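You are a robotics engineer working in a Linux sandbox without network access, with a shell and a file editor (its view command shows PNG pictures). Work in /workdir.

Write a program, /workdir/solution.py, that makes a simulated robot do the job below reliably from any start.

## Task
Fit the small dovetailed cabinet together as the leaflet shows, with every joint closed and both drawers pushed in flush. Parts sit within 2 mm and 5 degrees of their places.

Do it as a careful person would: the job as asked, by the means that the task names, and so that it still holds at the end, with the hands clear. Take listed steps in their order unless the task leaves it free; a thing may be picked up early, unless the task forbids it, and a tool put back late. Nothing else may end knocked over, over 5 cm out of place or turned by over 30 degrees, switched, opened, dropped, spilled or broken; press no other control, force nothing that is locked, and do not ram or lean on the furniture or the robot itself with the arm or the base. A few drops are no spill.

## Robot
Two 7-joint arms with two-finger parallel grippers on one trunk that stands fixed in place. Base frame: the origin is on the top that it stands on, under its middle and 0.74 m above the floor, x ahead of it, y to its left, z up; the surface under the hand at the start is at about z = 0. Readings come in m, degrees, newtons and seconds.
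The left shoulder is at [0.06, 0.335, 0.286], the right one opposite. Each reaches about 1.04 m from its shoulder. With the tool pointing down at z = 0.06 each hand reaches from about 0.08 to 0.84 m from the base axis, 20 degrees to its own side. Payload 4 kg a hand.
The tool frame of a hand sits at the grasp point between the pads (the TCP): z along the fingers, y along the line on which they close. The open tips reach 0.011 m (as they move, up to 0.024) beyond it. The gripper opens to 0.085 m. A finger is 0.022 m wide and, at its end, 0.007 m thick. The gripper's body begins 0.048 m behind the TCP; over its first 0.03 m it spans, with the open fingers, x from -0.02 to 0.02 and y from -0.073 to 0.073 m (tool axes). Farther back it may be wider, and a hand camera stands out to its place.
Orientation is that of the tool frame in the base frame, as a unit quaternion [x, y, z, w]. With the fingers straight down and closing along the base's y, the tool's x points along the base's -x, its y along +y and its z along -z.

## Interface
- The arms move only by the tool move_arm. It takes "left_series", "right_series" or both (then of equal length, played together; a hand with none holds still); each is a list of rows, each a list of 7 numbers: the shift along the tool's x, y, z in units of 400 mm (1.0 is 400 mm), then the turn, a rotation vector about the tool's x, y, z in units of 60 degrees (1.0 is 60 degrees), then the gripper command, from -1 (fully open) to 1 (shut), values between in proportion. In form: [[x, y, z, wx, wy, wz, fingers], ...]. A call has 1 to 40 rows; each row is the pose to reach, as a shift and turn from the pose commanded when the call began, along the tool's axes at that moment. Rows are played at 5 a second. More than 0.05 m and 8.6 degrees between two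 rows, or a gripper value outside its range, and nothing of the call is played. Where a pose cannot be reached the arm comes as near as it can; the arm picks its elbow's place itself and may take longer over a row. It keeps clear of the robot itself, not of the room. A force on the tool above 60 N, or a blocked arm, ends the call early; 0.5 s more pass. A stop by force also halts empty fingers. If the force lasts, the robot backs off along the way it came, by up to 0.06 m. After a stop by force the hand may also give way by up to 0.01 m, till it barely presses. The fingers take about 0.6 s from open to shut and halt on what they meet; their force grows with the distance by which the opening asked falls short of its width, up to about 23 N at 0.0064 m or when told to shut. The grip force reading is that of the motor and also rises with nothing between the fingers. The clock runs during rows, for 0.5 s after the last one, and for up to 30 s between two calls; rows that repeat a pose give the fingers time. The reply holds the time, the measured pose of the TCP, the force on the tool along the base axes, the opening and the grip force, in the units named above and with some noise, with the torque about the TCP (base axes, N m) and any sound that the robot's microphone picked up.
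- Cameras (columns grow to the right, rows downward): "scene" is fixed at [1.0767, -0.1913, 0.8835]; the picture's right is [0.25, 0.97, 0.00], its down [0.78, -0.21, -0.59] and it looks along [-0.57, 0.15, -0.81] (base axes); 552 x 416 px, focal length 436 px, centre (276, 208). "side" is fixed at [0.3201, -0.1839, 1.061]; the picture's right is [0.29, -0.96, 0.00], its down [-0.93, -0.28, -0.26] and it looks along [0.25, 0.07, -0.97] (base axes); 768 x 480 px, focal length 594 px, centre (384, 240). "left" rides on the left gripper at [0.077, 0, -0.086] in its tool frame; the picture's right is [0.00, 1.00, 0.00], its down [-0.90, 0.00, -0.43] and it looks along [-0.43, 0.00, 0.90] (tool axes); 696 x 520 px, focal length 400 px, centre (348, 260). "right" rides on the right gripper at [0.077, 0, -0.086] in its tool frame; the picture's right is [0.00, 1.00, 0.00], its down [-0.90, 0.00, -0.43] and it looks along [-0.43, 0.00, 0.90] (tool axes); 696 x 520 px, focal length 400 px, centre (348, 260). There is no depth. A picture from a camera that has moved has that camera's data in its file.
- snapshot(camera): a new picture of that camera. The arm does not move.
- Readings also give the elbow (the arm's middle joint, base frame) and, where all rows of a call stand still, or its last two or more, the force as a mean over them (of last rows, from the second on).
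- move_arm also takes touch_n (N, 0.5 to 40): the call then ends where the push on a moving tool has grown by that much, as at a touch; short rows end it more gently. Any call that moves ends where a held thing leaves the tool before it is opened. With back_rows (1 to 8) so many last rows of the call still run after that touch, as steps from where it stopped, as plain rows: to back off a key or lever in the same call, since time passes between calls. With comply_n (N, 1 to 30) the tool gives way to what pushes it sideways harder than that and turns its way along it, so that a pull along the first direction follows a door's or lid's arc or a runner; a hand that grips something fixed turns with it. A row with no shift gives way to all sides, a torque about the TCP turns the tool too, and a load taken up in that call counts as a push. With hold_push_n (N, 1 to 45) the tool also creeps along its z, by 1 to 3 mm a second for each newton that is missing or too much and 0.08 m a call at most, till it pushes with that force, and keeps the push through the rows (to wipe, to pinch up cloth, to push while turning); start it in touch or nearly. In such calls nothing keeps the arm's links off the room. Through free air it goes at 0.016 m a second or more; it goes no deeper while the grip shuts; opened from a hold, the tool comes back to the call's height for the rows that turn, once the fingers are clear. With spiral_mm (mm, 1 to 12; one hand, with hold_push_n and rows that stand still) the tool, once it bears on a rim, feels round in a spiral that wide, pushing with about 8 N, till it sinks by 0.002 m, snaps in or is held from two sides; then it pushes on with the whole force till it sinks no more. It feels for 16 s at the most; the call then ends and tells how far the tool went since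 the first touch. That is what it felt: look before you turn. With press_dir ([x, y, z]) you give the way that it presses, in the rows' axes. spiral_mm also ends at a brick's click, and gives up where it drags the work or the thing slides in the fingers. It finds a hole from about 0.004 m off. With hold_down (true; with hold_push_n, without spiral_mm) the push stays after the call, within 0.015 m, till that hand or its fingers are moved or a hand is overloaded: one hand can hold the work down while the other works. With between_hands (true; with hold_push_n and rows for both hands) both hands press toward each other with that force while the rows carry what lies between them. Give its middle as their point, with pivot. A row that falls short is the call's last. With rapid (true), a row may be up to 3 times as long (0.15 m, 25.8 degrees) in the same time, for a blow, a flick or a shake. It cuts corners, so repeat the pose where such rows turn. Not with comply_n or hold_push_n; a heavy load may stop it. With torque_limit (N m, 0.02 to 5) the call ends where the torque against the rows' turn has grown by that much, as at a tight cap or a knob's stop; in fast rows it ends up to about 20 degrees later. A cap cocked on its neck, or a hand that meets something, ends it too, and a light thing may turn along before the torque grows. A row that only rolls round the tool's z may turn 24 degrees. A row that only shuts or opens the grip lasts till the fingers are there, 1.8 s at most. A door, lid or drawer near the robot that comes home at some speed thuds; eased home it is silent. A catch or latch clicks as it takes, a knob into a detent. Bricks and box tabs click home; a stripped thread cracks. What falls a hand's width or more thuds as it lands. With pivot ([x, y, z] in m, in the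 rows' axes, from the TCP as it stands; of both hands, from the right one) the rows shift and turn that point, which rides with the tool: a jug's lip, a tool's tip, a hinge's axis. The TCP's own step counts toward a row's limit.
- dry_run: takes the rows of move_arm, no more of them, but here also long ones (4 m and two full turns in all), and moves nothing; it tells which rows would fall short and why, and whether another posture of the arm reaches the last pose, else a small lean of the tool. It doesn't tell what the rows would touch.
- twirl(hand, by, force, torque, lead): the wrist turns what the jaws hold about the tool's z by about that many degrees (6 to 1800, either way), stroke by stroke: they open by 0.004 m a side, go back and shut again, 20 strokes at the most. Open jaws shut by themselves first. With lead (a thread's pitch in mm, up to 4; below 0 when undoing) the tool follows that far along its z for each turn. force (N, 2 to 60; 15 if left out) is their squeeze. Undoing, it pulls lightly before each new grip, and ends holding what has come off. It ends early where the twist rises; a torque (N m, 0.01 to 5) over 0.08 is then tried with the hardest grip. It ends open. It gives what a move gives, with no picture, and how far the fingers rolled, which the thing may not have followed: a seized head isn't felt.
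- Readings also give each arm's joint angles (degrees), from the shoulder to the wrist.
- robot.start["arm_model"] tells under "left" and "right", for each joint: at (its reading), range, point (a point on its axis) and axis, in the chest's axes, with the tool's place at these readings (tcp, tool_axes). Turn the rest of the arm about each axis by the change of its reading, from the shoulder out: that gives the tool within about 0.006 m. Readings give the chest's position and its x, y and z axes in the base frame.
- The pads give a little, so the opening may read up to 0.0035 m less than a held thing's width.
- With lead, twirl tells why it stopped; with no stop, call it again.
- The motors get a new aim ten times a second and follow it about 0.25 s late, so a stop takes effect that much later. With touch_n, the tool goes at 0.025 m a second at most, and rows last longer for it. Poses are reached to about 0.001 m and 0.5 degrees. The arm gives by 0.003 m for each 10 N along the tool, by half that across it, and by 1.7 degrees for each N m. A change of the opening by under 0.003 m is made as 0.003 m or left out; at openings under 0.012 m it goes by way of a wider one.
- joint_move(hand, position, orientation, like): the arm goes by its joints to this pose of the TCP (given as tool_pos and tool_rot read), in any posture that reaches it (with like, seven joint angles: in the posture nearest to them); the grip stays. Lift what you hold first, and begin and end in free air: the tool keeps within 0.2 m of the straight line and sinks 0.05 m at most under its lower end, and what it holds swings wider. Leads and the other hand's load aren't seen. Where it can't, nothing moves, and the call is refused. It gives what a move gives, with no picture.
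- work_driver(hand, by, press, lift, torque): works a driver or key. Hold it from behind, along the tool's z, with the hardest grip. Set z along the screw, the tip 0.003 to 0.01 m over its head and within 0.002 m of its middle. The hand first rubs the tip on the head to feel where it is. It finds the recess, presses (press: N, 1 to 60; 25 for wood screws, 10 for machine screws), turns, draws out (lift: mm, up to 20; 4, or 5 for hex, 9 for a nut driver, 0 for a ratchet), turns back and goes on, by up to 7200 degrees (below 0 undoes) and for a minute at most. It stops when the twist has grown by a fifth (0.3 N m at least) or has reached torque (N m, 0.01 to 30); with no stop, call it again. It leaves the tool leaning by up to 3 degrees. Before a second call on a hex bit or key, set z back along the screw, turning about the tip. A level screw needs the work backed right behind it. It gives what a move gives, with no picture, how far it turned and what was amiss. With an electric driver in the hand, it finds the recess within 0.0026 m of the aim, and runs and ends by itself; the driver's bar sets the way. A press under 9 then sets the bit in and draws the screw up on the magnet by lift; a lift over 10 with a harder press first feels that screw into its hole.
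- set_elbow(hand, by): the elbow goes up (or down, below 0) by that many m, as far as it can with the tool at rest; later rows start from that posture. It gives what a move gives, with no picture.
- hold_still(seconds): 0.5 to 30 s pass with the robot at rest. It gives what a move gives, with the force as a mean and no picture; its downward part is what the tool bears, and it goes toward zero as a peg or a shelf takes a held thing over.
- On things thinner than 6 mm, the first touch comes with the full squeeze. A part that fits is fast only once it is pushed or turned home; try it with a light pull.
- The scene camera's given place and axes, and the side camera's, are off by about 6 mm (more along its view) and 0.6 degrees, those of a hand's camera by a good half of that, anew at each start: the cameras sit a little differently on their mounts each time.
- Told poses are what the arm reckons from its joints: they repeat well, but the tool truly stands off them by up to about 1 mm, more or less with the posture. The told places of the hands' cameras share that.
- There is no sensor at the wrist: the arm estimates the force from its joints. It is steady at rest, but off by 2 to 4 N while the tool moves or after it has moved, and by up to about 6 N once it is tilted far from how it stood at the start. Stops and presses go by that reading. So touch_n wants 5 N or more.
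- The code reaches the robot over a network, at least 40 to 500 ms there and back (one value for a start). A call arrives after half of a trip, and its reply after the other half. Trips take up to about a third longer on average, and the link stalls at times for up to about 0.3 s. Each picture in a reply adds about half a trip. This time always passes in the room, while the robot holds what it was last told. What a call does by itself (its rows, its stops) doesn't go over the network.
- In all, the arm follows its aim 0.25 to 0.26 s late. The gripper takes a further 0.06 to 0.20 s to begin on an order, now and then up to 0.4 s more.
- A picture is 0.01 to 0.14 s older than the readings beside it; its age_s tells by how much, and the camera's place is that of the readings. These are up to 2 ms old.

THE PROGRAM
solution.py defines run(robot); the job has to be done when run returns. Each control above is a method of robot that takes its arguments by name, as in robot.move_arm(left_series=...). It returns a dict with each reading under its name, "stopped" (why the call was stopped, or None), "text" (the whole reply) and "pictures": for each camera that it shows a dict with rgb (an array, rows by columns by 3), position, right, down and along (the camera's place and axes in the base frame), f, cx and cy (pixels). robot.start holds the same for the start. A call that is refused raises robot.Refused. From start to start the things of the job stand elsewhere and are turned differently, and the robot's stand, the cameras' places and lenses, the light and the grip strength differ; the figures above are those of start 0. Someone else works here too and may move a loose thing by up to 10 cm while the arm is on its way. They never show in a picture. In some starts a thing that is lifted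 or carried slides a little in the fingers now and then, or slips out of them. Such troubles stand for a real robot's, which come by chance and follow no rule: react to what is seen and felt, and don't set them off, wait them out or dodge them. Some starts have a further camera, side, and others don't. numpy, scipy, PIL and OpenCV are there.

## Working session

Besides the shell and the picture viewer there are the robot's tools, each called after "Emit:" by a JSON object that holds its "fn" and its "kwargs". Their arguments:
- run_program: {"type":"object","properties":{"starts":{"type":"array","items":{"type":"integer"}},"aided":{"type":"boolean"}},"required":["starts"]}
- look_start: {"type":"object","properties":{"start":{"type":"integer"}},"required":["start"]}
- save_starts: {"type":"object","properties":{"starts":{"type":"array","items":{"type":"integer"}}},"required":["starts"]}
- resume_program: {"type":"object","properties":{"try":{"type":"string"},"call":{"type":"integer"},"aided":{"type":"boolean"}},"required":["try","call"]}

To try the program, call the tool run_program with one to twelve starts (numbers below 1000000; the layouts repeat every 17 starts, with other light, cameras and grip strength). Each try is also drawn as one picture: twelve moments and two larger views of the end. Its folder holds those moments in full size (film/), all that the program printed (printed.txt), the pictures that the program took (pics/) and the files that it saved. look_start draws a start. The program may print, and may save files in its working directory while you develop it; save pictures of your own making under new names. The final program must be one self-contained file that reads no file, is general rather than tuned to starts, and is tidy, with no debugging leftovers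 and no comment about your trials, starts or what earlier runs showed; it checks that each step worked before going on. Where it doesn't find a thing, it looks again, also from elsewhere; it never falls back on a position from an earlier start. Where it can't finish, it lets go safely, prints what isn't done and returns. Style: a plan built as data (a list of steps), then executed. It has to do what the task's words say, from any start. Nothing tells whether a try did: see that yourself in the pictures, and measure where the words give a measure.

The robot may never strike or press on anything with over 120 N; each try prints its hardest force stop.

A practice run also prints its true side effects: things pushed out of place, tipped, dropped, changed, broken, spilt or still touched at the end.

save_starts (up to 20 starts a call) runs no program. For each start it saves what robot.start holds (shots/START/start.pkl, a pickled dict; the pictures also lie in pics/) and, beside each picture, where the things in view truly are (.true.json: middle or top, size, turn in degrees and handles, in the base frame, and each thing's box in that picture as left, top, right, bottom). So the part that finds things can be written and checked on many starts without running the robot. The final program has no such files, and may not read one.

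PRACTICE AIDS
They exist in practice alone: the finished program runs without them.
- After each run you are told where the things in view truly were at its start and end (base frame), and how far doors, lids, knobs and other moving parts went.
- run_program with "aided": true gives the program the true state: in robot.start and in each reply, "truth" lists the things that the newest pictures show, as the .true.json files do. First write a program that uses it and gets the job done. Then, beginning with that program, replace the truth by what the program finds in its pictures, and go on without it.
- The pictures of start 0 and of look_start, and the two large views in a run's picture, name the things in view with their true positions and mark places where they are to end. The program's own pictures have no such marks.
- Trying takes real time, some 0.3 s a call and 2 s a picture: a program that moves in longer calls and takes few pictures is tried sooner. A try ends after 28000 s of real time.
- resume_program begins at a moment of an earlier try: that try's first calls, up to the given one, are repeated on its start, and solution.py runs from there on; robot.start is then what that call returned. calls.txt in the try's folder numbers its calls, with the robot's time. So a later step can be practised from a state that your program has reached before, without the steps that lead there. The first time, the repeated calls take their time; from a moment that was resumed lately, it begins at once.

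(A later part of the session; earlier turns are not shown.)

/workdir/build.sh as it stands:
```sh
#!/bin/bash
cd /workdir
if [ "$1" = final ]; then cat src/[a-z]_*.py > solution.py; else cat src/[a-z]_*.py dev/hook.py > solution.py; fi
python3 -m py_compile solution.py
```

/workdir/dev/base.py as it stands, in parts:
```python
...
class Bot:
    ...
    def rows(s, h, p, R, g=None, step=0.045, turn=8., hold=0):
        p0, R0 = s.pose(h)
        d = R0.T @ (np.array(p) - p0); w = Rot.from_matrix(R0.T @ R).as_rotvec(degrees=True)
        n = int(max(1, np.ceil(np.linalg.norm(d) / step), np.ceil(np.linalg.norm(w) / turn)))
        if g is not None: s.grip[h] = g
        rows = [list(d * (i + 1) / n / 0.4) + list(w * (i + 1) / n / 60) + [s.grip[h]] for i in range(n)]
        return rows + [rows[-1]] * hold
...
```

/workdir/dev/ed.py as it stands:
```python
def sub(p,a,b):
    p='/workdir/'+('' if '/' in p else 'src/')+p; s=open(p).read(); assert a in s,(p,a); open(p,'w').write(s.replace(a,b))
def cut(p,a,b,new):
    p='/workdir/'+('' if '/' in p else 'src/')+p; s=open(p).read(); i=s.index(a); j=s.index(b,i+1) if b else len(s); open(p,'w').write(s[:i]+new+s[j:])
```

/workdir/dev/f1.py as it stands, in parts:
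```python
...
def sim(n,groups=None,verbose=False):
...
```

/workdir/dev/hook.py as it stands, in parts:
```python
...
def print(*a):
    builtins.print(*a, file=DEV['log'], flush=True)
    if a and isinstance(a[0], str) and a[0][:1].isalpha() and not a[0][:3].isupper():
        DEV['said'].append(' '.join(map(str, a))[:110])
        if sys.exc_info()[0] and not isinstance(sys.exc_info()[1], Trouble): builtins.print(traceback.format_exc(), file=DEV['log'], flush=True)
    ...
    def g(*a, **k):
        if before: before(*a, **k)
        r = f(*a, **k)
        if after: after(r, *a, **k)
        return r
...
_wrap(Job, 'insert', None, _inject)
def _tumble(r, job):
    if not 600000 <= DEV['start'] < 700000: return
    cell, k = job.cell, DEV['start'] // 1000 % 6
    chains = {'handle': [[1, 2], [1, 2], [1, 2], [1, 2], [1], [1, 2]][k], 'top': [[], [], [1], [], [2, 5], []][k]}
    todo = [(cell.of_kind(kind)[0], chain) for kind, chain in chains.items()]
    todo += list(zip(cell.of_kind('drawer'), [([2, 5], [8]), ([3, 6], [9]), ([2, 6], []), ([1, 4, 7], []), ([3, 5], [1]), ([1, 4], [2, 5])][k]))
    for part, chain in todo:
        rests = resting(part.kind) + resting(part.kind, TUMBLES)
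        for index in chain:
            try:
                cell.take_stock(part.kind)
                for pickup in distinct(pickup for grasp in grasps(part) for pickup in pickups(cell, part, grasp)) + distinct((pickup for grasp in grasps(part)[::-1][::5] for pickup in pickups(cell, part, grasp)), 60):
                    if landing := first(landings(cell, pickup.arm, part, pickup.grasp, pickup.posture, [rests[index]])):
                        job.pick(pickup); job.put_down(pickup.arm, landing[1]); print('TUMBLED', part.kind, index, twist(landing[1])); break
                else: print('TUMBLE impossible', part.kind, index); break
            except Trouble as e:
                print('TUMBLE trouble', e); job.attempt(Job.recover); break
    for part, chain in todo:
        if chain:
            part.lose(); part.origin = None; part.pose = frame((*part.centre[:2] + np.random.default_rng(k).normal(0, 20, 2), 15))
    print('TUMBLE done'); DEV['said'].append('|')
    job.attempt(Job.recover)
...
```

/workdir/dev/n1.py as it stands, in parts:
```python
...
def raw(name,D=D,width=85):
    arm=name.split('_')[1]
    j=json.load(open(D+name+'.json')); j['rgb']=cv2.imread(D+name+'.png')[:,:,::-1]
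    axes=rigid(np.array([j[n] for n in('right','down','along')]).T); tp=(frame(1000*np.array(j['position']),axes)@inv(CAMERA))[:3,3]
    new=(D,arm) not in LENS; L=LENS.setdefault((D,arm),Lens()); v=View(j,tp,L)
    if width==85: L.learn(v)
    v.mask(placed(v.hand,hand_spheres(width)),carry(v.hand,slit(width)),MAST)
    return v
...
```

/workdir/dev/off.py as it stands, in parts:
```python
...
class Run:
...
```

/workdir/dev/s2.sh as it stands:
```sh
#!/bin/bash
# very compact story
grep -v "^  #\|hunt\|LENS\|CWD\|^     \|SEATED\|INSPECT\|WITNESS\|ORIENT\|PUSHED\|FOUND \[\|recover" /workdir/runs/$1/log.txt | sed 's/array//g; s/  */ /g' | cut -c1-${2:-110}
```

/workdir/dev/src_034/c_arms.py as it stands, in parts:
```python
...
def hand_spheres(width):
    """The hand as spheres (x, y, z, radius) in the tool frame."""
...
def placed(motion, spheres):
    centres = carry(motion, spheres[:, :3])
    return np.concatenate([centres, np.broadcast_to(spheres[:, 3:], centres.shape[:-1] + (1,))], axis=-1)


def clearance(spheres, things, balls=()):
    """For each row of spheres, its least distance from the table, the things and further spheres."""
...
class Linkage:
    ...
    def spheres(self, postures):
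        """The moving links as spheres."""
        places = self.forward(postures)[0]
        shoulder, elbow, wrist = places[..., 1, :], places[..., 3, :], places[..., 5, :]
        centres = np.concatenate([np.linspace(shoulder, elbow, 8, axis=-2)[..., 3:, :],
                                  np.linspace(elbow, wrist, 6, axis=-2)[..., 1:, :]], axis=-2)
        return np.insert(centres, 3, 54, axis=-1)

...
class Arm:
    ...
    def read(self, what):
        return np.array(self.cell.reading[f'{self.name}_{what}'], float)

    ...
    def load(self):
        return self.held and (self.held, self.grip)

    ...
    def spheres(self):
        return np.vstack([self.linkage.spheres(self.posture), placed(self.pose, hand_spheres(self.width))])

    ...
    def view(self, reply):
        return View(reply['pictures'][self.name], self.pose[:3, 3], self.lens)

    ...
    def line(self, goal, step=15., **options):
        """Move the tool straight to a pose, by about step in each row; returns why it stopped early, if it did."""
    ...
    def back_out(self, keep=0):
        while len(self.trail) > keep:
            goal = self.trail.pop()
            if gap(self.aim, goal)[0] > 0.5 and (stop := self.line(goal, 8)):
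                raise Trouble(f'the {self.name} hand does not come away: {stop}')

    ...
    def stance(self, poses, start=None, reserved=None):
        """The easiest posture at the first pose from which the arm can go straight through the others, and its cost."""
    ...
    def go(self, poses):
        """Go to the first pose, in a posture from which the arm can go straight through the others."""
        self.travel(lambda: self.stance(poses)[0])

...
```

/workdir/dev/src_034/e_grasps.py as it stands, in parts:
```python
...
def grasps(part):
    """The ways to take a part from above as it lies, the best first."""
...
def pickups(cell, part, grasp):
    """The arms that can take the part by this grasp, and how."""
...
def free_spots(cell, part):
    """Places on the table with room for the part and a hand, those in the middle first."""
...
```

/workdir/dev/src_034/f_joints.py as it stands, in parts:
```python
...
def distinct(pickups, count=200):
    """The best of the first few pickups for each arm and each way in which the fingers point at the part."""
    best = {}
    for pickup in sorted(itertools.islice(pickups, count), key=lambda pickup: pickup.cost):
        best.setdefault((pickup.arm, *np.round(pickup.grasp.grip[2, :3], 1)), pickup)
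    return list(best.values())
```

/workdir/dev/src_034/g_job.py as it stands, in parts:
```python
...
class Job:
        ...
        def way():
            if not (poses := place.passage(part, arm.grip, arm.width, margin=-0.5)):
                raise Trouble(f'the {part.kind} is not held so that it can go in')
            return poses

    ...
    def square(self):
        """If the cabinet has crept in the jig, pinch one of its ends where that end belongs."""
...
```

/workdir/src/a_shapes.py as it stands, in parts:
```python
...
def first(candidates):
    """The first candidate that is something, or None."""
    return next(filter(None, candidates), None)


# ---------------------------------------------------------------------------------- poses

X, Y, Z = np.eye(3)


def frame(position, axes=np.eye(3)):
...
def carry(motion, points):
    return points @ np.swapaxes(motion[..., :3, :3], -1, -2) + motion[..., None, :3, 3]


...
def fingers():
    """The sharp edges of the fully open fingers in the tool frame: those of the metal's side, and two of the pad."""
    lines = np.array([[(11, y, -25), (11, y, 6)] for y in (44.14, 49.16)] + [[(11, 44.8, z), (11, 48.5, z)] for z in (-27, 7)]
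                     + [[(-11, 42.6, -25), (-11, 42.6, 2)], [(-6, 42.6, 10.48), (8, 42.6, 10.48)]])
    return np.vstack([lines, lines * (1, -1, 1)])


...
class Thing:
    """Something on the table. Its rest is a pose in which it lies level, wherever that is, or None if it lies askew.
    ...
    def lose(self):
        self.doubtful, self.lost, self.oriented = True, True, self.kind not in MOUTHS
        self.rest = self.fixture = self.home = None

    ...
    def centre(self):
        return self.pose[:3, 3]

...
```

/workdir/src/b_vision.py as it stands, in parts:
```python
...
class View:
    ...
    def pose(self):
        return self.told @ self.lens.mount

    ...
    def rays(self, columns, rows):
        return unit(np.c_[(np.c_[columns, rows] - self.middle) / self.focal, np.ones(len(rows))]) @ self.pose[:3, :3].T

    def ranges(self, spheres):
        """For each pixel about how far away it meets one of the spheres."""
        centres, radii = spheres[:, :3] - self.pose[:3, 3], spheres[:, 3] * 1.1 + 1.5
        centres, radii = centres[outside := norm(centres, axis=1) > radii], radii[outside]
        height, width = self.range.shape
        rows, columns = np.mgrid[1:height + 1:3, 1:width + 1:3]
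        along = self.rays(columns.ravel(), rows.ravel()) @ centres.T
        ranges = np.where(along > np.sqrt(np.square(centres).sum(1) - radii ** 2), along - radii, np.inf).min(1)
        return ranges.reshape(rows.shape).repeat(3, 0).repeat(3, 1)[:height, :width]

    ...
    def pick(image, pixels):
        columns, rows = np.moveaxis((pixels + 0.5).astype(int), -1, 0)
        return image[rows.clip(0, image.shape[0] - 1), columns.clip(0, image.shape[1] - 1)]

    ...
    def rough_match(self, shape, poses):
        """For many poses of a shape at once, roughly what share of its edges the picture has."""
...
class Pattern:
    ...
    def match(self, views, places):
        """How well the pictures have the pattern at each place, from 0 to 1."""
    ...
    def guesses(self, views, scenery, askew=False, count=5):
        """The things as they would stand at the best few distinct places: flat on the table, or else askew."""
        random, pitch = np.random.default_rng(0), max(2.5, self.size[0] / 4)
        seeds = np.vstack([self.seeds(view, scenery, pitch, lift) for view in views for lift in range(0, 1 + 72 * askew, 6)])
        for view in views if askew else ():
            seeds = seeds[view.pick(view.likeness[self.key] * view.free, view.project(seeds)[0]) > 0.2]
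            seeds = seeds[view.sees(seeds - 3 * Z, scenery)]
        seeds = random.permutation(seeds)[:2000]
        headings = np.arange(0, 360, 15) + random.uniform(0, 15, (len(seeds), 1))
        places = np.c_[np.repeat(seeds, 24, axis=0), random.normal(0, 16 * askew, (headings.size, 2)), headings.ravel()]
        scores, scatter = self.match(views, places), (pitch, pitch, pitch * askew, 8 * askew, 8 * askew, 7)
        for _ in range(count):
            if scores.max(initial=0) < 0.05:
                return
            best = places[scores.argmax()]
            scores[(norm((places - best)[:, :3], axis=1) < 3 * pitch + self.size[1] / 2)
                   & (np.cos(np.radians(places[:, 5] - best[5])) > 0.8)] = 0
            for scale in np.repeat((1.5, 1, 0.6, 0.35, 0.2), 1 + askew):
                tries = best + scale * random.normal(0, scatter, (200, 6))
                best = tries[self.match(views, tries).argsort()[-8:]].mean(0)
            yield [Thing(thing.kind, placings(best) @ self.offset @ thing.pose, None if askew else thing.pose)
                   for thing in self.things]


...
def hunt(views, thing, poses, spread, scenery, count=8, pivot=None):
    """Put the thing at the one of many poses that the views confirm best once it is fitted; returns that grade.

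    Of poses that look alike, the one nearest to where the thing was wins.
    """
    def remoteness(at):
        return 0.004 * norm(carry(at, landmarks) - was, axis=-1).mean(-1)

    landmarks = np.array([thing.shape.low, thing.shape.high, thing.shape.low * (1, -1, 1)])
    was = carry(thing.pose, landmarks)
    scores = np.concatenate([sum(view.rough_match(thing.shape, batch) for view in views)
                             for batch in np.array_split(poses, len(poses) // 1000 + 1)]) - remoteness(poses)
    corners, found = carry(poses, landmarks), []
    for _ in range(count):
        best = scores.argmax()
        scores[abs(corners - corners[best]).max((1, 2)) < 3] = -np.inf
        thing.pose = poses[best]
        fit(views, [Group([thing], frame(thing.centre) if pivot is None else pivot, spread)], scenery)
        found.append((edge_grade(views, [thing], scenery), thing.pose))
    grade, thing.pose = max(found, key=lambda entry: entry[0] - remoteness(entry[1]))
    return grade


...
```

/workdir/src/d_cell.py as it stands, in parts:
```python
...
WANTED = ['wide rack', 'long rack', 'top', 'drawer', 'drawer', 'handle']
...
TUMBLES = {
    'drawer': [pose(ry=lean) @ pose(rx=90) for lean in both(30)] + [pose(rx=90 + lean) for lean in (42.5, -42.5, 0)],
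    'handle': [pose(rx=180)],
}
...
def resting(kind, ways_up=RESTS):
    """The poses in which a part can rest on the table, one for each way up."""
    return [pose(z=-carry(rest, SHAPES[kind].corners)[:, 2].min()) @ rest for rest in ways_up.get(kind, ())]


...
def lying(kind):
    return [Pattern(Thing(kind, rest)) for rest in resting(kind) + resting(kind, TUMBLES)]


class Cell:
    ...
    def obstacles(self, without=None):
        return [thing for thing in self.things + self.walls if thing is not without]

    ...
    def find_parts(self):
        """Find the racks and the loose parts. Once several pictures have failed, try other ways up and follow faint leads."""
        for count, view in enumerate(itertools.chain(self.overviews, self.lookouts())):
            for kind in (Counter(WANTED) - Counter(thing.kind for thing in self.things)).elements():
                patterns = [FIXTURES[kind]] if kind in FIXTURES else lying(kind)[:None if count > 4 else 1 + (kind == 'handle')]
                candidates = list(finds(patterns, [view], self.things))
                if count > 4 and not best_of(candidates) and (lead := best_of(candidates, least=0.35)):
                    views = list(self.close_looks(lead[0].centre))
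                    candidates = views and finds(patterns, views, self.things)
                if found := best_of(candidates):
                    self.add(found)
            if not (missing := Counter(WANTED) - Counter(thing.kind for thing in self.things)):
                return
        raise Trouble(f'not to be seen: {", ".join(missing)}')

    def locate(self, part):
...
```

```bash
cd /workdir; for r in 608008 610010; do echo "== $r"; ls runs/036_start$r; cat runs/036_start$r/printed.txt | tail -5; tail -14 runs/036_start$r/log.txt | cut -c1-220; tail -2 runs/036_start$r/calls.txt; done; grep -H "TUMBLE" runs/036_*/log.txt | sed 's/runs.036_start//; s/.log.txt//' | cut -c1-90
```

```text
== 608008
calls.txt
film
film.png
log.txt
pics
printed.txt
solution.py
views.pkl
  #72 l move_  [501.9 352.6 146.8] F [ 0.1  0.  -1.8] w 85.1 t 212   
LENS 2 [ 1.78  1.75 -1.12  0.03  0.07 -0.38]
  #73 l look 13 
REFOUND True drawer [ 480.53  359.97   29.98   -0.07 -105.13  -91.28] False
  #74 l move_  [501.9 352.6 146.8] F [ 0.1 -0.1 -1.7] w 85.1 t 222   CPU 8
  #75 l joint  [193.2 137.3 139.7] q [ 49.  12.  -2. 131.  -3.  45. -19.] dq 2 w 85.1 t 225   
  #76 l move_  [193.2 137.3 139.6] F [ 0.6 -0.8 -2.9] w 85.1 t 227   
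LENS 3 [ 1.79  1.73 -1.13  0.03  0.06 -0.38]
  #77 l look 14 
  #78 l move_  [193.2 137.3 139.6] F [ 0.5 -0.9 -2.9] w 85.1 t 229   
  #79 l joint  [122.7 134.  201.7] q [ 65.  -7.  -1. 135.  -5.  51.  76.] dq 2 w 85.1 t 235   
  #80 l move_  [122.8 133.9 201.8] F [-1.9 -0.1 -3.1] w 85.1 t 236   
LENS 4 [ 1.8   1.73 -1.12  0.02  0.05 -0.38]
  #81 l look 15 
80 235.8 s move_arm
81 236.1 s snapshot
== 610010
calls.txt
film
film.png
log.txt
pics
printed.txt
solution.py
views.pkl
     measure drawer [ 659.96 -360.35   29.44   25.8   -94.46  -69.  ] grade 0.73 True
TUMBLE impossible drawer 1
TUMBLE done
===== recover 
  #81 r move_  [ 650.3 -344.   160.6] F [0.3 0.1 0.4] w 85.3 t 215   CPU 10
  #82 r joint  [ 686.3 -346.7  334.8] q [ -4.  31.  -1.  62.  -2.  68. 124.] dq 2 w 85.3 t 217   
  #83 r joint  [ 289.3 -141.8  146.9] q [ 35.  14.  -1. 126.  -4.  42. 118.] dq 1 w 85.3 t 220   
  #84 r move_  [ 289.6 -141.8  146.7] F [0.2 0.9 0. ] w 85.3 t 222   
  #85 r look 17 
  #86 r move_  [ 289.6 -141.8  146.8] F [ 0.1  1.  -0.1] w 85.3 t 224   
  #87 r joint  [ 305.5 -140.8  146.9] q [ 35.  14.  -1. 126.  -2.  39.  61.] dq 1 w 85.3 t 228   
  #88 r joint  [ 320.2 -139.2  146.7] q [ 35.  14.  -1. 126.   0.  37.   4.] dq 1 w 85.3 t 232   
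  #89 r move_  [ 320.2 -139.2  146.8] F [0.3 0.7 0.6] w 85.3 t 233   
  #90 r look 18 
89 233.0 s move_arm
90 233.3 s snapshot
600000:TUMBLE impossible handle 1
600000:TUMBLED drawer 2 [ 180.   -300.     27.55  -23.51   87.75   23.51]
600000:TUMBLE impossible drawer 5
600000:TUMBLED drawer 8 [ 420.   -360.     26.45   28.43  -49.24 -111.91]
600000:TUMBLE done
601001:TUMBLE impossible handle 1
601001:TUMBLED drawer 3 [ 480.   -240.     27.55   90.73  -52.38   90.73]
601001:TUMBLE impossible drawer 6
601001:TUMBLE trouble the drawer slipped out of the right hand
601001:TUMBLE done
602002:TUMBLE impossible handle 1
602002:TUMBLE impossible top 1
602002:TUMBLED drawer 2 [420.   360.    27.55  69.28  69.28 -69.28]
602002:TUMBLED drawer 6 [ 180.   -300.     29.36   90.73  -52.38  -90.73]
602002:TUMBLE done
603003:TUMBLE impossible handle 1
603003:TUMBLE impossible drawer 1
603003:TUMBLE done
604004:TUMBLE impossible handle 1
604004:TUMBLE impossible top 2
604004:TUMBLED drawer 3 [ 600.   -300.     27.55  -23.51  -87.75  -23.51]
604004:TUMBLED drawer 5 [ 600.   -240.     29.36   46.72  -80.93  -46.72]
604004:TUMBLE impossible drawer 1
604004:TUMBLE done
605005:TUMBLE impossible handle 1
605005:TUMBLE impossible drawer 1
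605005:TUMBLE trouble the drawer slipped out of the right hand
605005:TUMBLE done
606006:TUMBLE impossible handle 1
606006:TUMBLED drawer 2 [360.   240.    27.55  46.72  80.93 -46.72]
606006:TUMBLE impossible drawer 5
606006:TUMBLED drawer 8 [ 300.   -180.     26.45    0.     72.49  164.76]
606006:TUMBLE done
607007:TUMBLE impossible handle 1
607007:TUMBLE trouble the left arm has no free way
607007:TUMBLE impossible drawer 9
607007:TUMBLE done
608008:TUMBLE impossible handle 1
608008:TUMBLE impossible top 1
608008:TUMBLED drawer 2 [ 600.   -300.     27.55   69.28   69.28  -69.28]
608008:TUMBLED drawer 6 [480.   360.    29.36  77.94  45.     0.  ]
608008:TUMBLE done
609009:TUMBLE impossible handle 1
609009:TUMBLE impossible drawer 1
609009:TUMBLE done
610010:TUMBLE trouble the fingers have no room at the handle
610010:TUMBLE impossible top 2
610010:TUMBLED drawer 3 [ 540.   -300.     27.55  -23.51  -87.75  -23.51]
610010:TUMBLED drawer 5 [ 660.   -360.     29.36   25.36  -94.64  -69.28]
610010:TUMBLE impossible drawer 1
610010:TUMBLE done
611011:TUMBLE impossible handle 1
611011:TUMBLE impossible drawer 1
611011:TUMBLED drawer 2 [480.   360.    27.55  69.28  69.28 -69.28]
611011:TUMBLE impossible drawer 5
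611011:TUMBLE done
```

```bash
cd /workdir && ls runs/036_start608008/pics | grep png | tail -4; ls runs/036_start610010/pics | grep png | tail -4; free -m; cat > dev/n5.py <<'E'
import sys,resource
exec(open('/workdir/dev/n1.py').read().split("if __name__")[0])
run=sys.argv[1]; D2='/workdir/runs/036_start%s/pics/'%run
R=Run('036_start'+run); th=[Thing(t[0],t[1]) for t in R.d[-1]['after'] if t[0]!='handle']
names=sorted(os.path.basename(f)[:-4] for f in glob.glob(D2+'*.png')); arm=names[-1].split('_')[1]
for n in [n for n in names if n.endswith(arm)][:2]: raw(n,D2).likeness
vs=[raw(n,D2) for n in names[-2:]]
mem=lambda:resource.getrusage(resource.RUSAGE_SELF).ru_maxrss//1024
print('mem',mem())
for k,p in enumerate(lying('handle')):
    for tag,f in (('level',finds),('askew',askew_finds)):
        t=time.time(); c=sorted(f([p],vs,th),key=lambda f:-f.support)
        print(k,tag,'%.1fs'%(time.time()-t),'mem',mem(),[('%.1f %.2f'%(f.support,f.grade),f.things[0].centre.round().tolist()) for f in c[:1]],flush=True)
E
export OMP_NUM_THREADS=1; timeout 280 python3 dev/n5.py 608008 > /tmp/a.txt 2>&1 & timeout 280 python3 dev/n5.py 610010 > /tmp/b.txt 2>&1; wait; cat /tmp/a.txt /tmp/b.txt; grep -h -o "CPU [0-9]*" runs/036_*/log.txt runs/033_*/log.txt | sort -k2 -n | tail -8 | tr '\n' ' '; ls -la --time-style=full-iso runs/036_start608008/ runs/036_start610010/ runs/036_start600000 | cut -c30-
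```

```text
087_right.png
096_left.png
101_left.png
105_left.png
093_right.png
105_right.png
111_right.png
117_right.png
               total        used        free      shared  buff/cache   available
Mem:            3984         382        3501          13         346        3601
Swap:              0           0           0
mem 245
0 level 1.5s mem 503 [('6.4 0.83', [150.0, 172.0, 15.0])]
0 askew 6.5s mem 503 [('5.8 0.83', [150.0, 173.0, 15.0])]
1 level 1.1s mem 514 [('-1.3 0.09', [-134.0, 330.0, 9.0])]
1 askew 6.9s mem 514 [('-0.2 0.33', [-131.0, 333.0, 13.0])]
2 level 1.0s mem 514 [('-3.0 0.26', [156.0, 176.0, 16.0])]
2 askew 6.8s mem 514 [('-1.9 0.13', [300.0, 64.0, 15.0])]
mem 245
0 level 1.3s mem 503 [('-0.3 0.36', [418.0, 13.0, 15.0])]
0 askew 6.0s mem 504 [('-0.3 0.35', [414.0, 10.0, 17.0])]
1 level 0.9s mem 514 []
1 askew 6.5s mem 514 [('-3.2 0.00', [311.0, -6.0, 5.0])]
2 level 0.8s mem 514 [('-2.8 0.14', [439.0, -2.0, 15.0])]
2 askew 6.1s mem 514 [('-2.6 0.14', [441.0, -3.0, 15.0])]
CPU 48 CPU 50 CPU 51 CPU 53 CPU 56 CPU 58 CPU 59 CPU 68 

 4096 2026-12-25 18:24:54.286325876 +0000 .
 4096 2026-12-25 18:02:54.850262799 +0000 ..
 8391 1970-01-01 00:00:00.000000000 +0000 calls.txt
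 4096 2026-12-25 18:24:54.250325875 +0000 film
34773 1970-01-01 00:00:00.000000000 +0000 film.png
43317 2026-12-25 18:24:20.269695772 +0000 log.txt
12288 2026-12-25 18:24:07.709557256 +0000 pics
   52 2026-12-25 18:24:20.286324251 +0000 printed.txt
27673 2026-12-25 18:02:08.884842687 +0000 solution.py
11101 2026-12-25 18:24:20.286324251 +0000 views.pkl



 4096 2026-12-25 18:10:23.390284242 +0000 .
 4096 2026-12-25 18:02:54.850262799 +0000 ..
 1633 1970-01-01 00:00:00.000000000 +0000 calls.txt
 4096 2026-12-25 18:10:22.418284196 +0000 film
90629 1970-01-01 00:00:00.000000000 +0000 film.png
 7612 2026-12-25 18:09:57.698283014 +0000 log.txt
 4096 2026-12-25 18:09:55.503509952 +0000 pics
    0 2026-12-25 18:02:27.726510684 +0000 printed.txt
27673 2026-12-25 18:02:27.201798652 +0000 solution.py
63649 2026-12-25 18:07:11.442585083 +0000 views.pkl



 4096 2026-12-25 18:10:41.642285115 +0000 .
 4096 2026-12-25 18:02:54.850262799 +0000 ..
 1807 1970-01-01 00:00:00.000000000 +0000 calls.txt
 4096 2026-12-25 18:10:40.590285064 +0000 film
41963 1970-01-01 00:00:00.000000000 +0000 film.png
 9107 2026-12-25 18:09:24.594281431 +0000 log.txt
 4096 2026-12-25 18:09:24.221193888 +0000 pics
    0 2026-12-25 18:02:55.446798080 +0000 printed.txt
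27673 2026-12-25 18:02:54.864668003 +0000 solution.py
63616 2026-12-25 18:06:04.242596727 +0000 views.pkl
```

```bash
cd /workdir && python3 - <<'E'
exec(open('/workdir/dev/ed.py').read())
sub('a_shapes.py','''    return next(filter(None, candidates), None)

''','''    return next(filter(None, candidates), None)


def in_batches(function, rows):
    """A function's result for many rows, worked out a few at a time to spare memory."""
    return np.concatenate([function(batch) for batch in np.array_split(rows, len(rows) // 1000 + 1)])

''')
sub('b_vision.py','''        centres, radii = spheres[:, :3] - self.pose[:3, 3], spheres[:, 3] * 1.1 + 1.5
''','''        def nearest(rays):
            along = rays @ centres.T
            return np.where(along > np.sqrt(np.square(centres).sum(1) - radii ** 2), along - radii, np.inf).min(1)

        centres, radii = spheres[:, :3] - self.pose[:3, 3], spheres[:, 3] * 1.1 + 1.5
''')
sub('b_vision.py','''        along = self.rays(columns.ravel(), rows.ravel()) @ centres.T
        ranges = np.where(along > np.sqrt(np.square(centres).sum(1) - radii ** 2), along - radii, np.inf).min(1)
''','''        ranges = in_batches(nearest, self.rays(columns.ravel(), rows.ravel()))
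''')
sub('b_vision.py','''        scores, scatter = self.match(views, places), (pitch, pitch, pitch * askew, 8 * askew, 8 * askew, 7)
''','''        scores = in_batches(functools.partial(self.match, views), places)
        scatter = (pitch, pitch, pitch * askew, 8 * askew, 8 * askew, 7)
''')
sub('b_vision.py','''    scores = np.concatenate([sum(view.rough_match(thing.shape, batch) for view in views)
                             for batch in np.array_split(poses, len(poses) // 1000 + 1)]) - remoteness(poses)
''','''    scores = sum(in_batches(functools.partial(view.rough_match, thing.shape), poses) for view in views) - remoteness(poses)
''')
sub('d_cell.py','''            if not (missing := Counter(WANTED) - Counter(thing.kind for thing in self.things)):
                return
''','''            if not (missing := Counter(WANTED) - Counter(thing.kind for thing in self.things)):
                self.overviews.clear()
                return
''')
E
sed -i 's/^run=sys.argv\[1\]; D2/print("base",resource.getrusage(resource.RUSAGE_SELF).ru_maxrss\/\/1024); run=sys.argv[1]; D2/' dev/n5.py
export OMP_NUM_THREADS=1; python3 dev/n5.py 608008; cat > /tmp/m.py <<'E'
import sys,resource
argv=sys.argv[1:]; sys.argv=['x']
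exec(open('/workdir/dev/f1.py').read())
print('base',resource.getrusage(resource.RUSAGE_SELF).ru_maxrss//1024)
for n in (8,16): sim(n); print('mem',resource.getrusage(resource.RUSAGE_SELF).ru_maxrss//1024)
E
python3 /tmp/m.py
```

```text
base 96
mem 206
0 level 1.2s mem 239 [('6.4 0.83', [150.0, 172.0, 15.0])]
0 askew 6.3s mem 242 [('5.8 0.83', [150.0, 173.0, 15.0])]
1 level 0.9s mem 242 [('-1.3 0.09', [-134.0, 330.0, 9.0])]
1 askew 6.7s mem 242 [('-0.2 0.33', [-131.0, 333.0, 13.0])]
2 level 0.9s mem 242 [('-3.0 0.26', [156.0, 176.0, 16.0])]
2 askew 6.5s mem 242 [('-1.9 0.13', [300.0, 64.0, 15.0])]
base 97
8 side:r31 W side:r39 W back:l27 W divi:l25 W RAKE:r67 [801. -66.  23.] top:r62 NOWIT hand:r46 W draw:r53 W draw:r81 W 241 55s []
mem 113
16 side:r31 W side:r41 W back:l35 W divi:r28 W top:r50 NOWIT hand:r77 PUT hand:r98 W draw:l69 W draw:l66 W 251 24s []
mem 119
```

```bash
cd /workdir && dev/s2.sh 036_start604004 130 | sed -n '1,200p' | awk '/TUMBLE done/{f=1} f' | tail -42; grep "SEATED.*drawer\|INSPECT" runs/036_start604004/log.txt | tail -9; echo; grep -B3 -A12 "no free way" runs/036_start607007/log.txt | cut -c1-150 | head -30
```

```text
REFOUND True drawer [123.06 8.88 20.27 -0.15 -0.14 -25.93] False
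REFOUND True handle [426.7 115.11 15.28 0.03 -0.06 -55.63] False
===== fit ('side',)
PICK side right cost 31 w 60 open 80 lean 0 grip [-0. 0. 26.] at [215. 244. 36.] 
Trouble: the side slipped out of the right hand.
REFOUND True side [290.86 117.17 49.62 -0.02 -0.1 -89.39] True
===== fit ('side',)
PICK side right cost 28 w 60 open 80 lean 0 grip [-0. 0. 26.] at [291. 117. 49.] 
Trouble: the side slipped out of the right hand.
REFOUND True side [297.95 50.4 49.47 -0.09 -0.09 -89.31] True
===== fit ('side',)
PICK side right cost 29 w 60 open 80 lean 0 grip [-0. 0. 26.] at [298. 50. 49.] 
===== fit ('side',)
PICK side right cost 44 w 60 open 80 lean 0 grip [-0. 0. 26.] at [214. 355. 36.] 
===== fit ('back panel',)
PICK back panel right cost 31 w 4 open 24 lean 0 grip [-0. -0. 22.] at [366. 300. 29.] 
===== fit ('divider',)
PICK divider right cost 32 w 8 open 28 lean 0 grip [-0. 0. 25.] at [215. 300. 29.] 
===== inspect 
===== fit ('top',)
PICK top left cost 51 w 60 open 80 lean 0 grip [-0. -0. 18.] at [ 342. -209. 4.] 
Trouble: the top slipped out of the left hand.
REFOUND True top [299.67 60.2 68.82 -3.7 3.47 87.29] True
===== fit ('top',)
PICK top left cost 41 w 60 open 80 lean 5 grip [-22. -0. 1.] at [301. 60. 69.] 
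===== fit ('handle',)
PICK handle left cost 42 w 72 open 85 lean 0 grip [ 0. 0. 16.] at [425. 115. 14.] 
===== fit ('drawer',)
PICK drawer left cost 38 w 55 open 75 lean 0 grip [12. 0. 17.] at [122. 10. 19.] DETOUR
Trouble: the left hand met something: stopped in row 8 (left hand): the force on the tool changed by as much as was asked; the com
REFOUND True drawer [173.58 -32.81 19.56 0.19 0.21 -27.26] False
===== fit ('drawer',)
PICK drawer left cost 58 w 55 open 75 lean 10 grip [-14. 0. 21.] at [174. -33. 20.] 
===== push ('drawer',)
===== fit ('drawer',)
HANDOVER
PICK drawer right cost 67 w 39 open 59 lean 30 grip [ 0. -0. 29.] at [ 599. -241. 29.] DETOUR
===== push ('drawer',)
===== inspect 
===== square 
===== withdraw 
The cabinet is together.
SEATED True drawer [  0.2  -24.2    0.     0.     0.     0.68] [13.1 21.2]
SEATED True drawer [ 0.41 -2.42  0.   -0.   -0.    0.66] [ 7.3 10.1]
SEATED True drawer [ 0.59 -0.28  0.   -0.   -0.    0.37] [6.7 9.8]
SEATED True drawer [ -0.11 -24.05   0.     0.    -0.    -0.24] [13.3 21. ]
SEATED True drawer [-0.22 -2.66 -0.   -0.    0.    0.09] [6.6 9.9]
SEATED True drawer [-0.5  -0.21  0.   -0.    0.    0.21] [5.9 9.6]
SEATED True drawer [-0.17 -0.3   0.    0.   -0.    0.59] [ 7.3 11.5]
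SEATED True drawer [ 0.54 -0.33 -0.   -0.    0.    0.62] [ 8.5 11.4]
INSPECT creep 1.2

PICK drawer left cost 152 w 6 open 26 lean 50 grip [-13.  15.  43.] at [ 136. -113.   20.] DETOUR
  #9 r joint  [ 561.7 -328.9  754. ] q [   1.   -5.    1.   60.   -0.   60. -125.] dq 1 w 85.3 t 35   CPU 13
  #10 l move_  [561.5 328.7 754.3] F [0.1 0.7 1.4] w 25.7 t 37   
TUMBLE trouble the left arm has no free way
===== recover 
  #11 l move_  [561.6 328.5 754.1] F [0.  0.7 1.4] w 85.3 t 44   CPU 5
  #12 l joint  [ 279.4 -139.7  142.4] q [ 62.  39.  -3.  82.   0.  62. 146.] dq 3 w 85.3 t 48   
  #13 l move_  [ 279.6 -139.6  142.3] F [ 1.6 -2.1 -0.4] w 85.3 t 49   
LENS 2 [ 2.31  1.73 -0.09  0.39  0.2   0.04]
  #14 l look 2 
     measure top [ 292.96 -150.66    4.98    0.04   -0.03   41.74] grade 0.90 True
  #15 l move_  [ 279.6 -139.6  142.3] F [ 1.6 -2.1 -0.4] w 85.3 t 51   
  #16 l joint  [ 120.1 -103.7  151.9] q [ 82.  29.   3. 100.  -5.  54. 134.] dq 3 w 85.3 t 53   
  #17 l move_  [ 120.6 -103.7  151.5] F [ 0.5 -1.6 -1.4] w 85.3 t 54   
LENS 3 [ 2.37  1.71 -0.13  0.39  0.17  0.05]
  #18 l look 3 
```

```bash
cd /workdir && cat > dev/n6.py <<'E'
exec(open('/workdir/dev/off.py').read())
for path in sorted(sum((glob.glob('/workdir/runs/'+g) for g in sys.argv[1:]),[])):
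    if 'together' not in open(path+'/printed.txt').read(): continue
    d=pickle.load(open(path+'/views.pkl','rb')); tr=d[-1]['truth']
    if not tr: continue
    tr=tr['things'] if isinstance(tr,dict) else tr
    bs=None
    for v in d[::-1]:
        t=v['truth']; t=t['things'] if isinstance(t,dict) else t or []
        if bs:=[x for x in t if x['name']=='cabinet bottom']: break
    ref=[t for t in tr if t['name']=='cabinet top'][0]; B=pose(*1000*np.array(ref['centre']),rz=ref['yaw'])
    est=d[-1]['after']; Be=[t[1] for t in est if t[0]=='top'][0]
    o=lambda n,k:' '.join('%5.1f'%carry(inv(B),1000*np.array([t['centre']]))[0,k] for t in sorted(tr,key=lambda t:carry(inv(B),1000*np.array([t['centre']]))[0,0]) if t['name']==n)
    print(path[14:],'drawers',o('small drawer',1),'est',' '.join('%5.1f'%(inv(Be)@t[1])[1,3] for t in sorted(est,key=lambda t:(inv(Be)@t[1])[0,3]) if t[0]=='drawer'),'| div',o('divider',1),'back',o('back panel',1),'sides',o('cabinet side',1),'bottom',carry(inv(B),1000*np.array([bs[0]['centre']]))[0,:2].round(1),v is d[-1])
print(tr[0])
E
python3 dev/n6.py '036_*' '035_*' '030_*' '029_*' '028_*'
```

```text
028_start500016 drawers -11.4 -12.6 est -12.6 -12.8 | div  -5.0 back  22.0 sides   1.1  -0.1 bottom [-0.  0.] True
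028_start501009 drawers -12.4 -12.5 est -12.0 -12.6 | div  -6.0 back  22.0 sides   0.1  -0.1 bottom [0. 0.] True
028_start503001 drawers -14.0 -13.0 est -13.0 -12.3 | div  -6.0 back  21.0 sides   0.0  -1.0 bottom [ 0. -1.] True
028_start505006 drawers -12.0 -12.0 est -12.4 -12.4 | div  -5.0 back  22.0 sides   0.0   0.0 bottom [0. 0.] True
028_start505010 drawers -13.0 -13.0 est -11.9 -12.0 | div  -6.0 back  22.0 sides  -1.0   0.0 bottom [0. 0.] True
029_start142 drawers -12.6 -12.4 est -12.1 -11.8 | div  -5.0 back  22.0 sides  -0.1   0.1 bottom [0. 0.] True
029_start144 drawers -12.0 -10.0 est -11.8 -10.6 | div  -5.0 back  22.0 sides   0.0   1.0 bottom [0. 0.] True
029_start146 drawers -13.0 -13.0 est -12.4 -12.4 | div  -6.0 back  21.0 sides  -1.0   0.0 bottom [ 0. -1.] True
029_start150 drawers -13.0 -13.0 est -11.9 -12.1 | div  -6.0 back  22.0 sides   0.0  -0.0 bottom [0. 0.] True
029_start156 drawers -13.0 -13.0 est -12.3 -12.2 | div  -5.0 back  22.0 sides   0.0   0.0 bottom [0. 0.] True
029_start500016 drawers -12.0 -11.0 est -12.6 -12.8 | div  -6.0 back  22.0 sides   0.0   0.0 bottom [0. 0.] True
029_start502003 drawers -13.0 -13.0 est -12.7 -12.8 | div  -6.0 back  22.0 sides   0.0   0.0 bottom [0. 0.] True
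030_start157 drawers -12.6 -11.4 est -12.4 -10.9 | div  -5.0 back  22.0 sides  -0.1   0.2 bottom [0. 0.] True
030_start158 drawers -13.0 -11.0 est -12.1 -12.5 | div  -6.0 back  21.0 sides  -1.0   0.0 bottom [0. 0.] True
030_start159 drawers -12.0 -12.0 est -11.7 -10.9 | div  -6.0 back  21.0 sides   0.0  -1.0 bottom [0. 0.] True
030_start160 drawers -12.0 -12.0 est -12.8 -12.8 | div  -5.0 back  21.0 sides  -0.0   0.0 bottom [0. 0.] True
030_start161 drawers -12.0 -11.0 est -11.9 -11.3 | div  -5.0 back  22.0 sides   0.0   1.0 bottom [-1.  1.] True
030_start501002 drawers -13.0 -11.0 est -12.9 -11.0 | div  -6.0 back  22.0 sides   0.0   0.0 bottom [-1.  0.] True
035_start197 drawers -11.4 -12.6 est -10.9 -11.1 | div  -5.0 back  22.0 sides   0.2  -0.1 bottom [-1.  0.] True
035_start198 drawers -11.0 -12.0 est -12.4 -11.8 | div  -5.0 back  22.0 sides   0.0   0.0 bottom [1. 0.] True
036_start600000 drawers -11.5 -12.6 est -11.9 -12.4 | div  -6.0 back  21.0 sides   0.1  -0.2 bottom [0. 0.] True
036_start601001 drawers -11.0 -11.0 est -10.9 -12.4 | div  -6.0 back  22.0 sides  -1.0   0.0 bottom [0. 0.] True
036_start602002 drawers -12.0 -11.0 est -12.1 -11.4 | div  -5.0 back  22.0 sides   0.0  -0.0 bottom [0. 0.] True
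036_start603003 drawers -11.0 -12.0 est -11.0 -11.9 | div  -5.0 back  22.0 sides   0.0   0.0 bottom [0. 0.] True
036_start604004 drawers -13.0 -14.0 est -12.5 -12.8 | div  -6.0 back  21.0 sides   0.0   0.0 bottom [0. 0.] True
036_start605005 drawers -11.5 -11.4 est -12.9 -12.2 | div  -5.0 back  22.0 sides  -0.1   1.2 bottom [1. 0.] True
036_start606006 drawers -12.0 -12.0 est -12.3 -11.1 | div  -6.0 back  22.0 sides  -0.0  -1.0 bottom [1. 0.] True
036_start607007 drawers -11.6 -11.4 est -11.2 -12.0 | div  -5.0 back  22.0 sides  -0.1   0.1 bottom [0. 0.] True
036_start609009 drawers -13.0 -12.0 est -12.3 -11.5 | div  -6.0 back  22.0 sides   0.0  -0.0 bottom [0. 0.] True
036_start611011 drawers -12.0 -12.0 est -11.8 -12.0 | div  -6.0 back  22.0 sides   1.0  -0.0 bottom [-1.  0.] True
{'name': 'cabinet top', 'centre': [0.245, -0.03, 0.064], 'size': [0.14, 0.06, 0.01], 'yaw': -90.0, 'tilt': 0, 'foot_top_z': [0.059, 0.069]}
```

```bash
cd /workdir && python3 - <<'E'
exec(open('/workdir/dev/ed.py').read())
sub('dev/hook.py','''for pickup in distinct(pickup for grasp in grasps(part) for pickup in pickups(cell, part, grasp)) + distinct((pickup for grasp in grasps(part)[::-1][::5] for pickup in pickups(cell, part, grasp)), 60):''',
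'''suited = [g for g in grasps(part) if abs((T := rests[index] @ inv(g.grip))[2, 1]) < .3 and T[2, 2] < -.45 and clearance(placed(T, hand_spheres(g.width + 12)), []) > .6]
                for pickup in itertools.islice((pickup for grasp in suited for pickup in pickups(cell, part, grasp)), 25):''')
sub('dev/hook.py','''[([2, 5], [8]), ([3, 6], [9]), ([2, 6], []), ([1, 4, 7], []), ([3, 5], [1]), ([1, 4], [2, 5])]''','''[([2, 5], []), ([9], []), ([2, 6], []), ([1, 4, 7], []), ([1], []), ([1, 4], [])]''')
E
./build.sh; cat > /tmp/t.py <<'E'
exec(open('/workdir/dev/off.py').read())
for kind,chain in (('handle',[0,1,2]),('drawer',[0,2,5]),('drawer',[0,2,6]),('drawer',[0,1,4,7]),('drawer',[0,9]),('top',[0,1]),('top',[0,2,5])):
    rests=resting(kind)+resting(kind,TUMBLES)
    for a,b in zip(chain,chain[1:]):
        part=Thing(kind,rests[a])
        s=[g for g in grasps(part) if abs((T:=rests[b]@inv(g.grip))[2,1])<.3 and T[2,2]<-.45 and clearance(placed(T,hand_spheres(g.width+12)),[])>.6 and clearance(placed(rests[a]@inv(g.grip),hand_spheres(g.width+7)),[])>1]
        print(kind,a,b,len(s))
E
python3 /tmp/t.py
```

```text
handle 0 1 0
handle 1 2 0
drawer 0 2 476
drawer 2 5 21
drawer 0 2 476
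drawer 2 6 438
drawer 0 1 146
drawer 1 4 101
drawer 4 7 498
drawer 0 9 200
top 0 1 0
top 0 2 0
top 2 5 0
```

```bash
cd /workdir && python3 - <<'E'
exec(open('/workdir/dev/ed.py').read())
sub('dev/hook.py','''                else: print('TUMBLE impossible', part.kind, index); break
''','''                else:
                    if not _let_fall(job, part, rests[index]): print('TUMBLE impossible', part.kind, index); break
''')
sub('dev/hook.py','''def _tumble(r, job):
''','''def _let_fall(job, part, rest):
    cell, options = job.cell, []
    for g in grasps(part):
        T = rest @ inv(g.grip); lift = 3 - clearance(placed(T, hand_spheres(g.width + 15)), [])
        if abs(T[2, 1]) < .3 and g.width > 20: options.append((max(lift, 1), g))
    for lift, g in sorted(options, key=lambda o: o[0])[:150]:
        for pickup in pickups(cell, part, g):
            for spot, heading in itertools.product(free_spots(cell, part)[:24:2], range(0, 360, 30)):
                T = pose(*spot[:2], lift, rz=heading) @ rest @ inv(g.grip); way = [pose(z=70) @ T, T]
                if clearance(placed(T, hand_spheres(85)), cell.obstacles(part), cell.stand) > -8 and clearance(placed(pose(z=50) @ T, hand_spheres(85)) - (0, 0, 50, 0) * np.array(0), cell.obstacles(part), cell.stand) > 35 and pickup.arm.stance(way, pickup.posture)[0] is not None:
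                    arm = pickup.arm; job.pick(pickup); arm.go(way); arm.line(T, 4, touch_n=9)
                    arm.held = None; arm.trail = [way[0]]; arm.fingers(arm.width + 12); arm.back_out()
                    part.pose = pose(*spot[:2], rz=heading) @ rest; part.lose(); part.origin = None
                    print('TUMBLED by a fall', part.kind, lift); return True
def _tumble(r, job):
''')
sub('dev/hook.py','''{'handle': [[1, 2], [1, 2], [1, 2], [1, 2], [1], [1, 2]][k], 'top': [[], [], [1], [], [2, 5], []][k]}''','''{'handle': [2], 'top': [[], [], [1], [], [5], []][k]}''')
E
./build.sh
```

```text
(no output)
```

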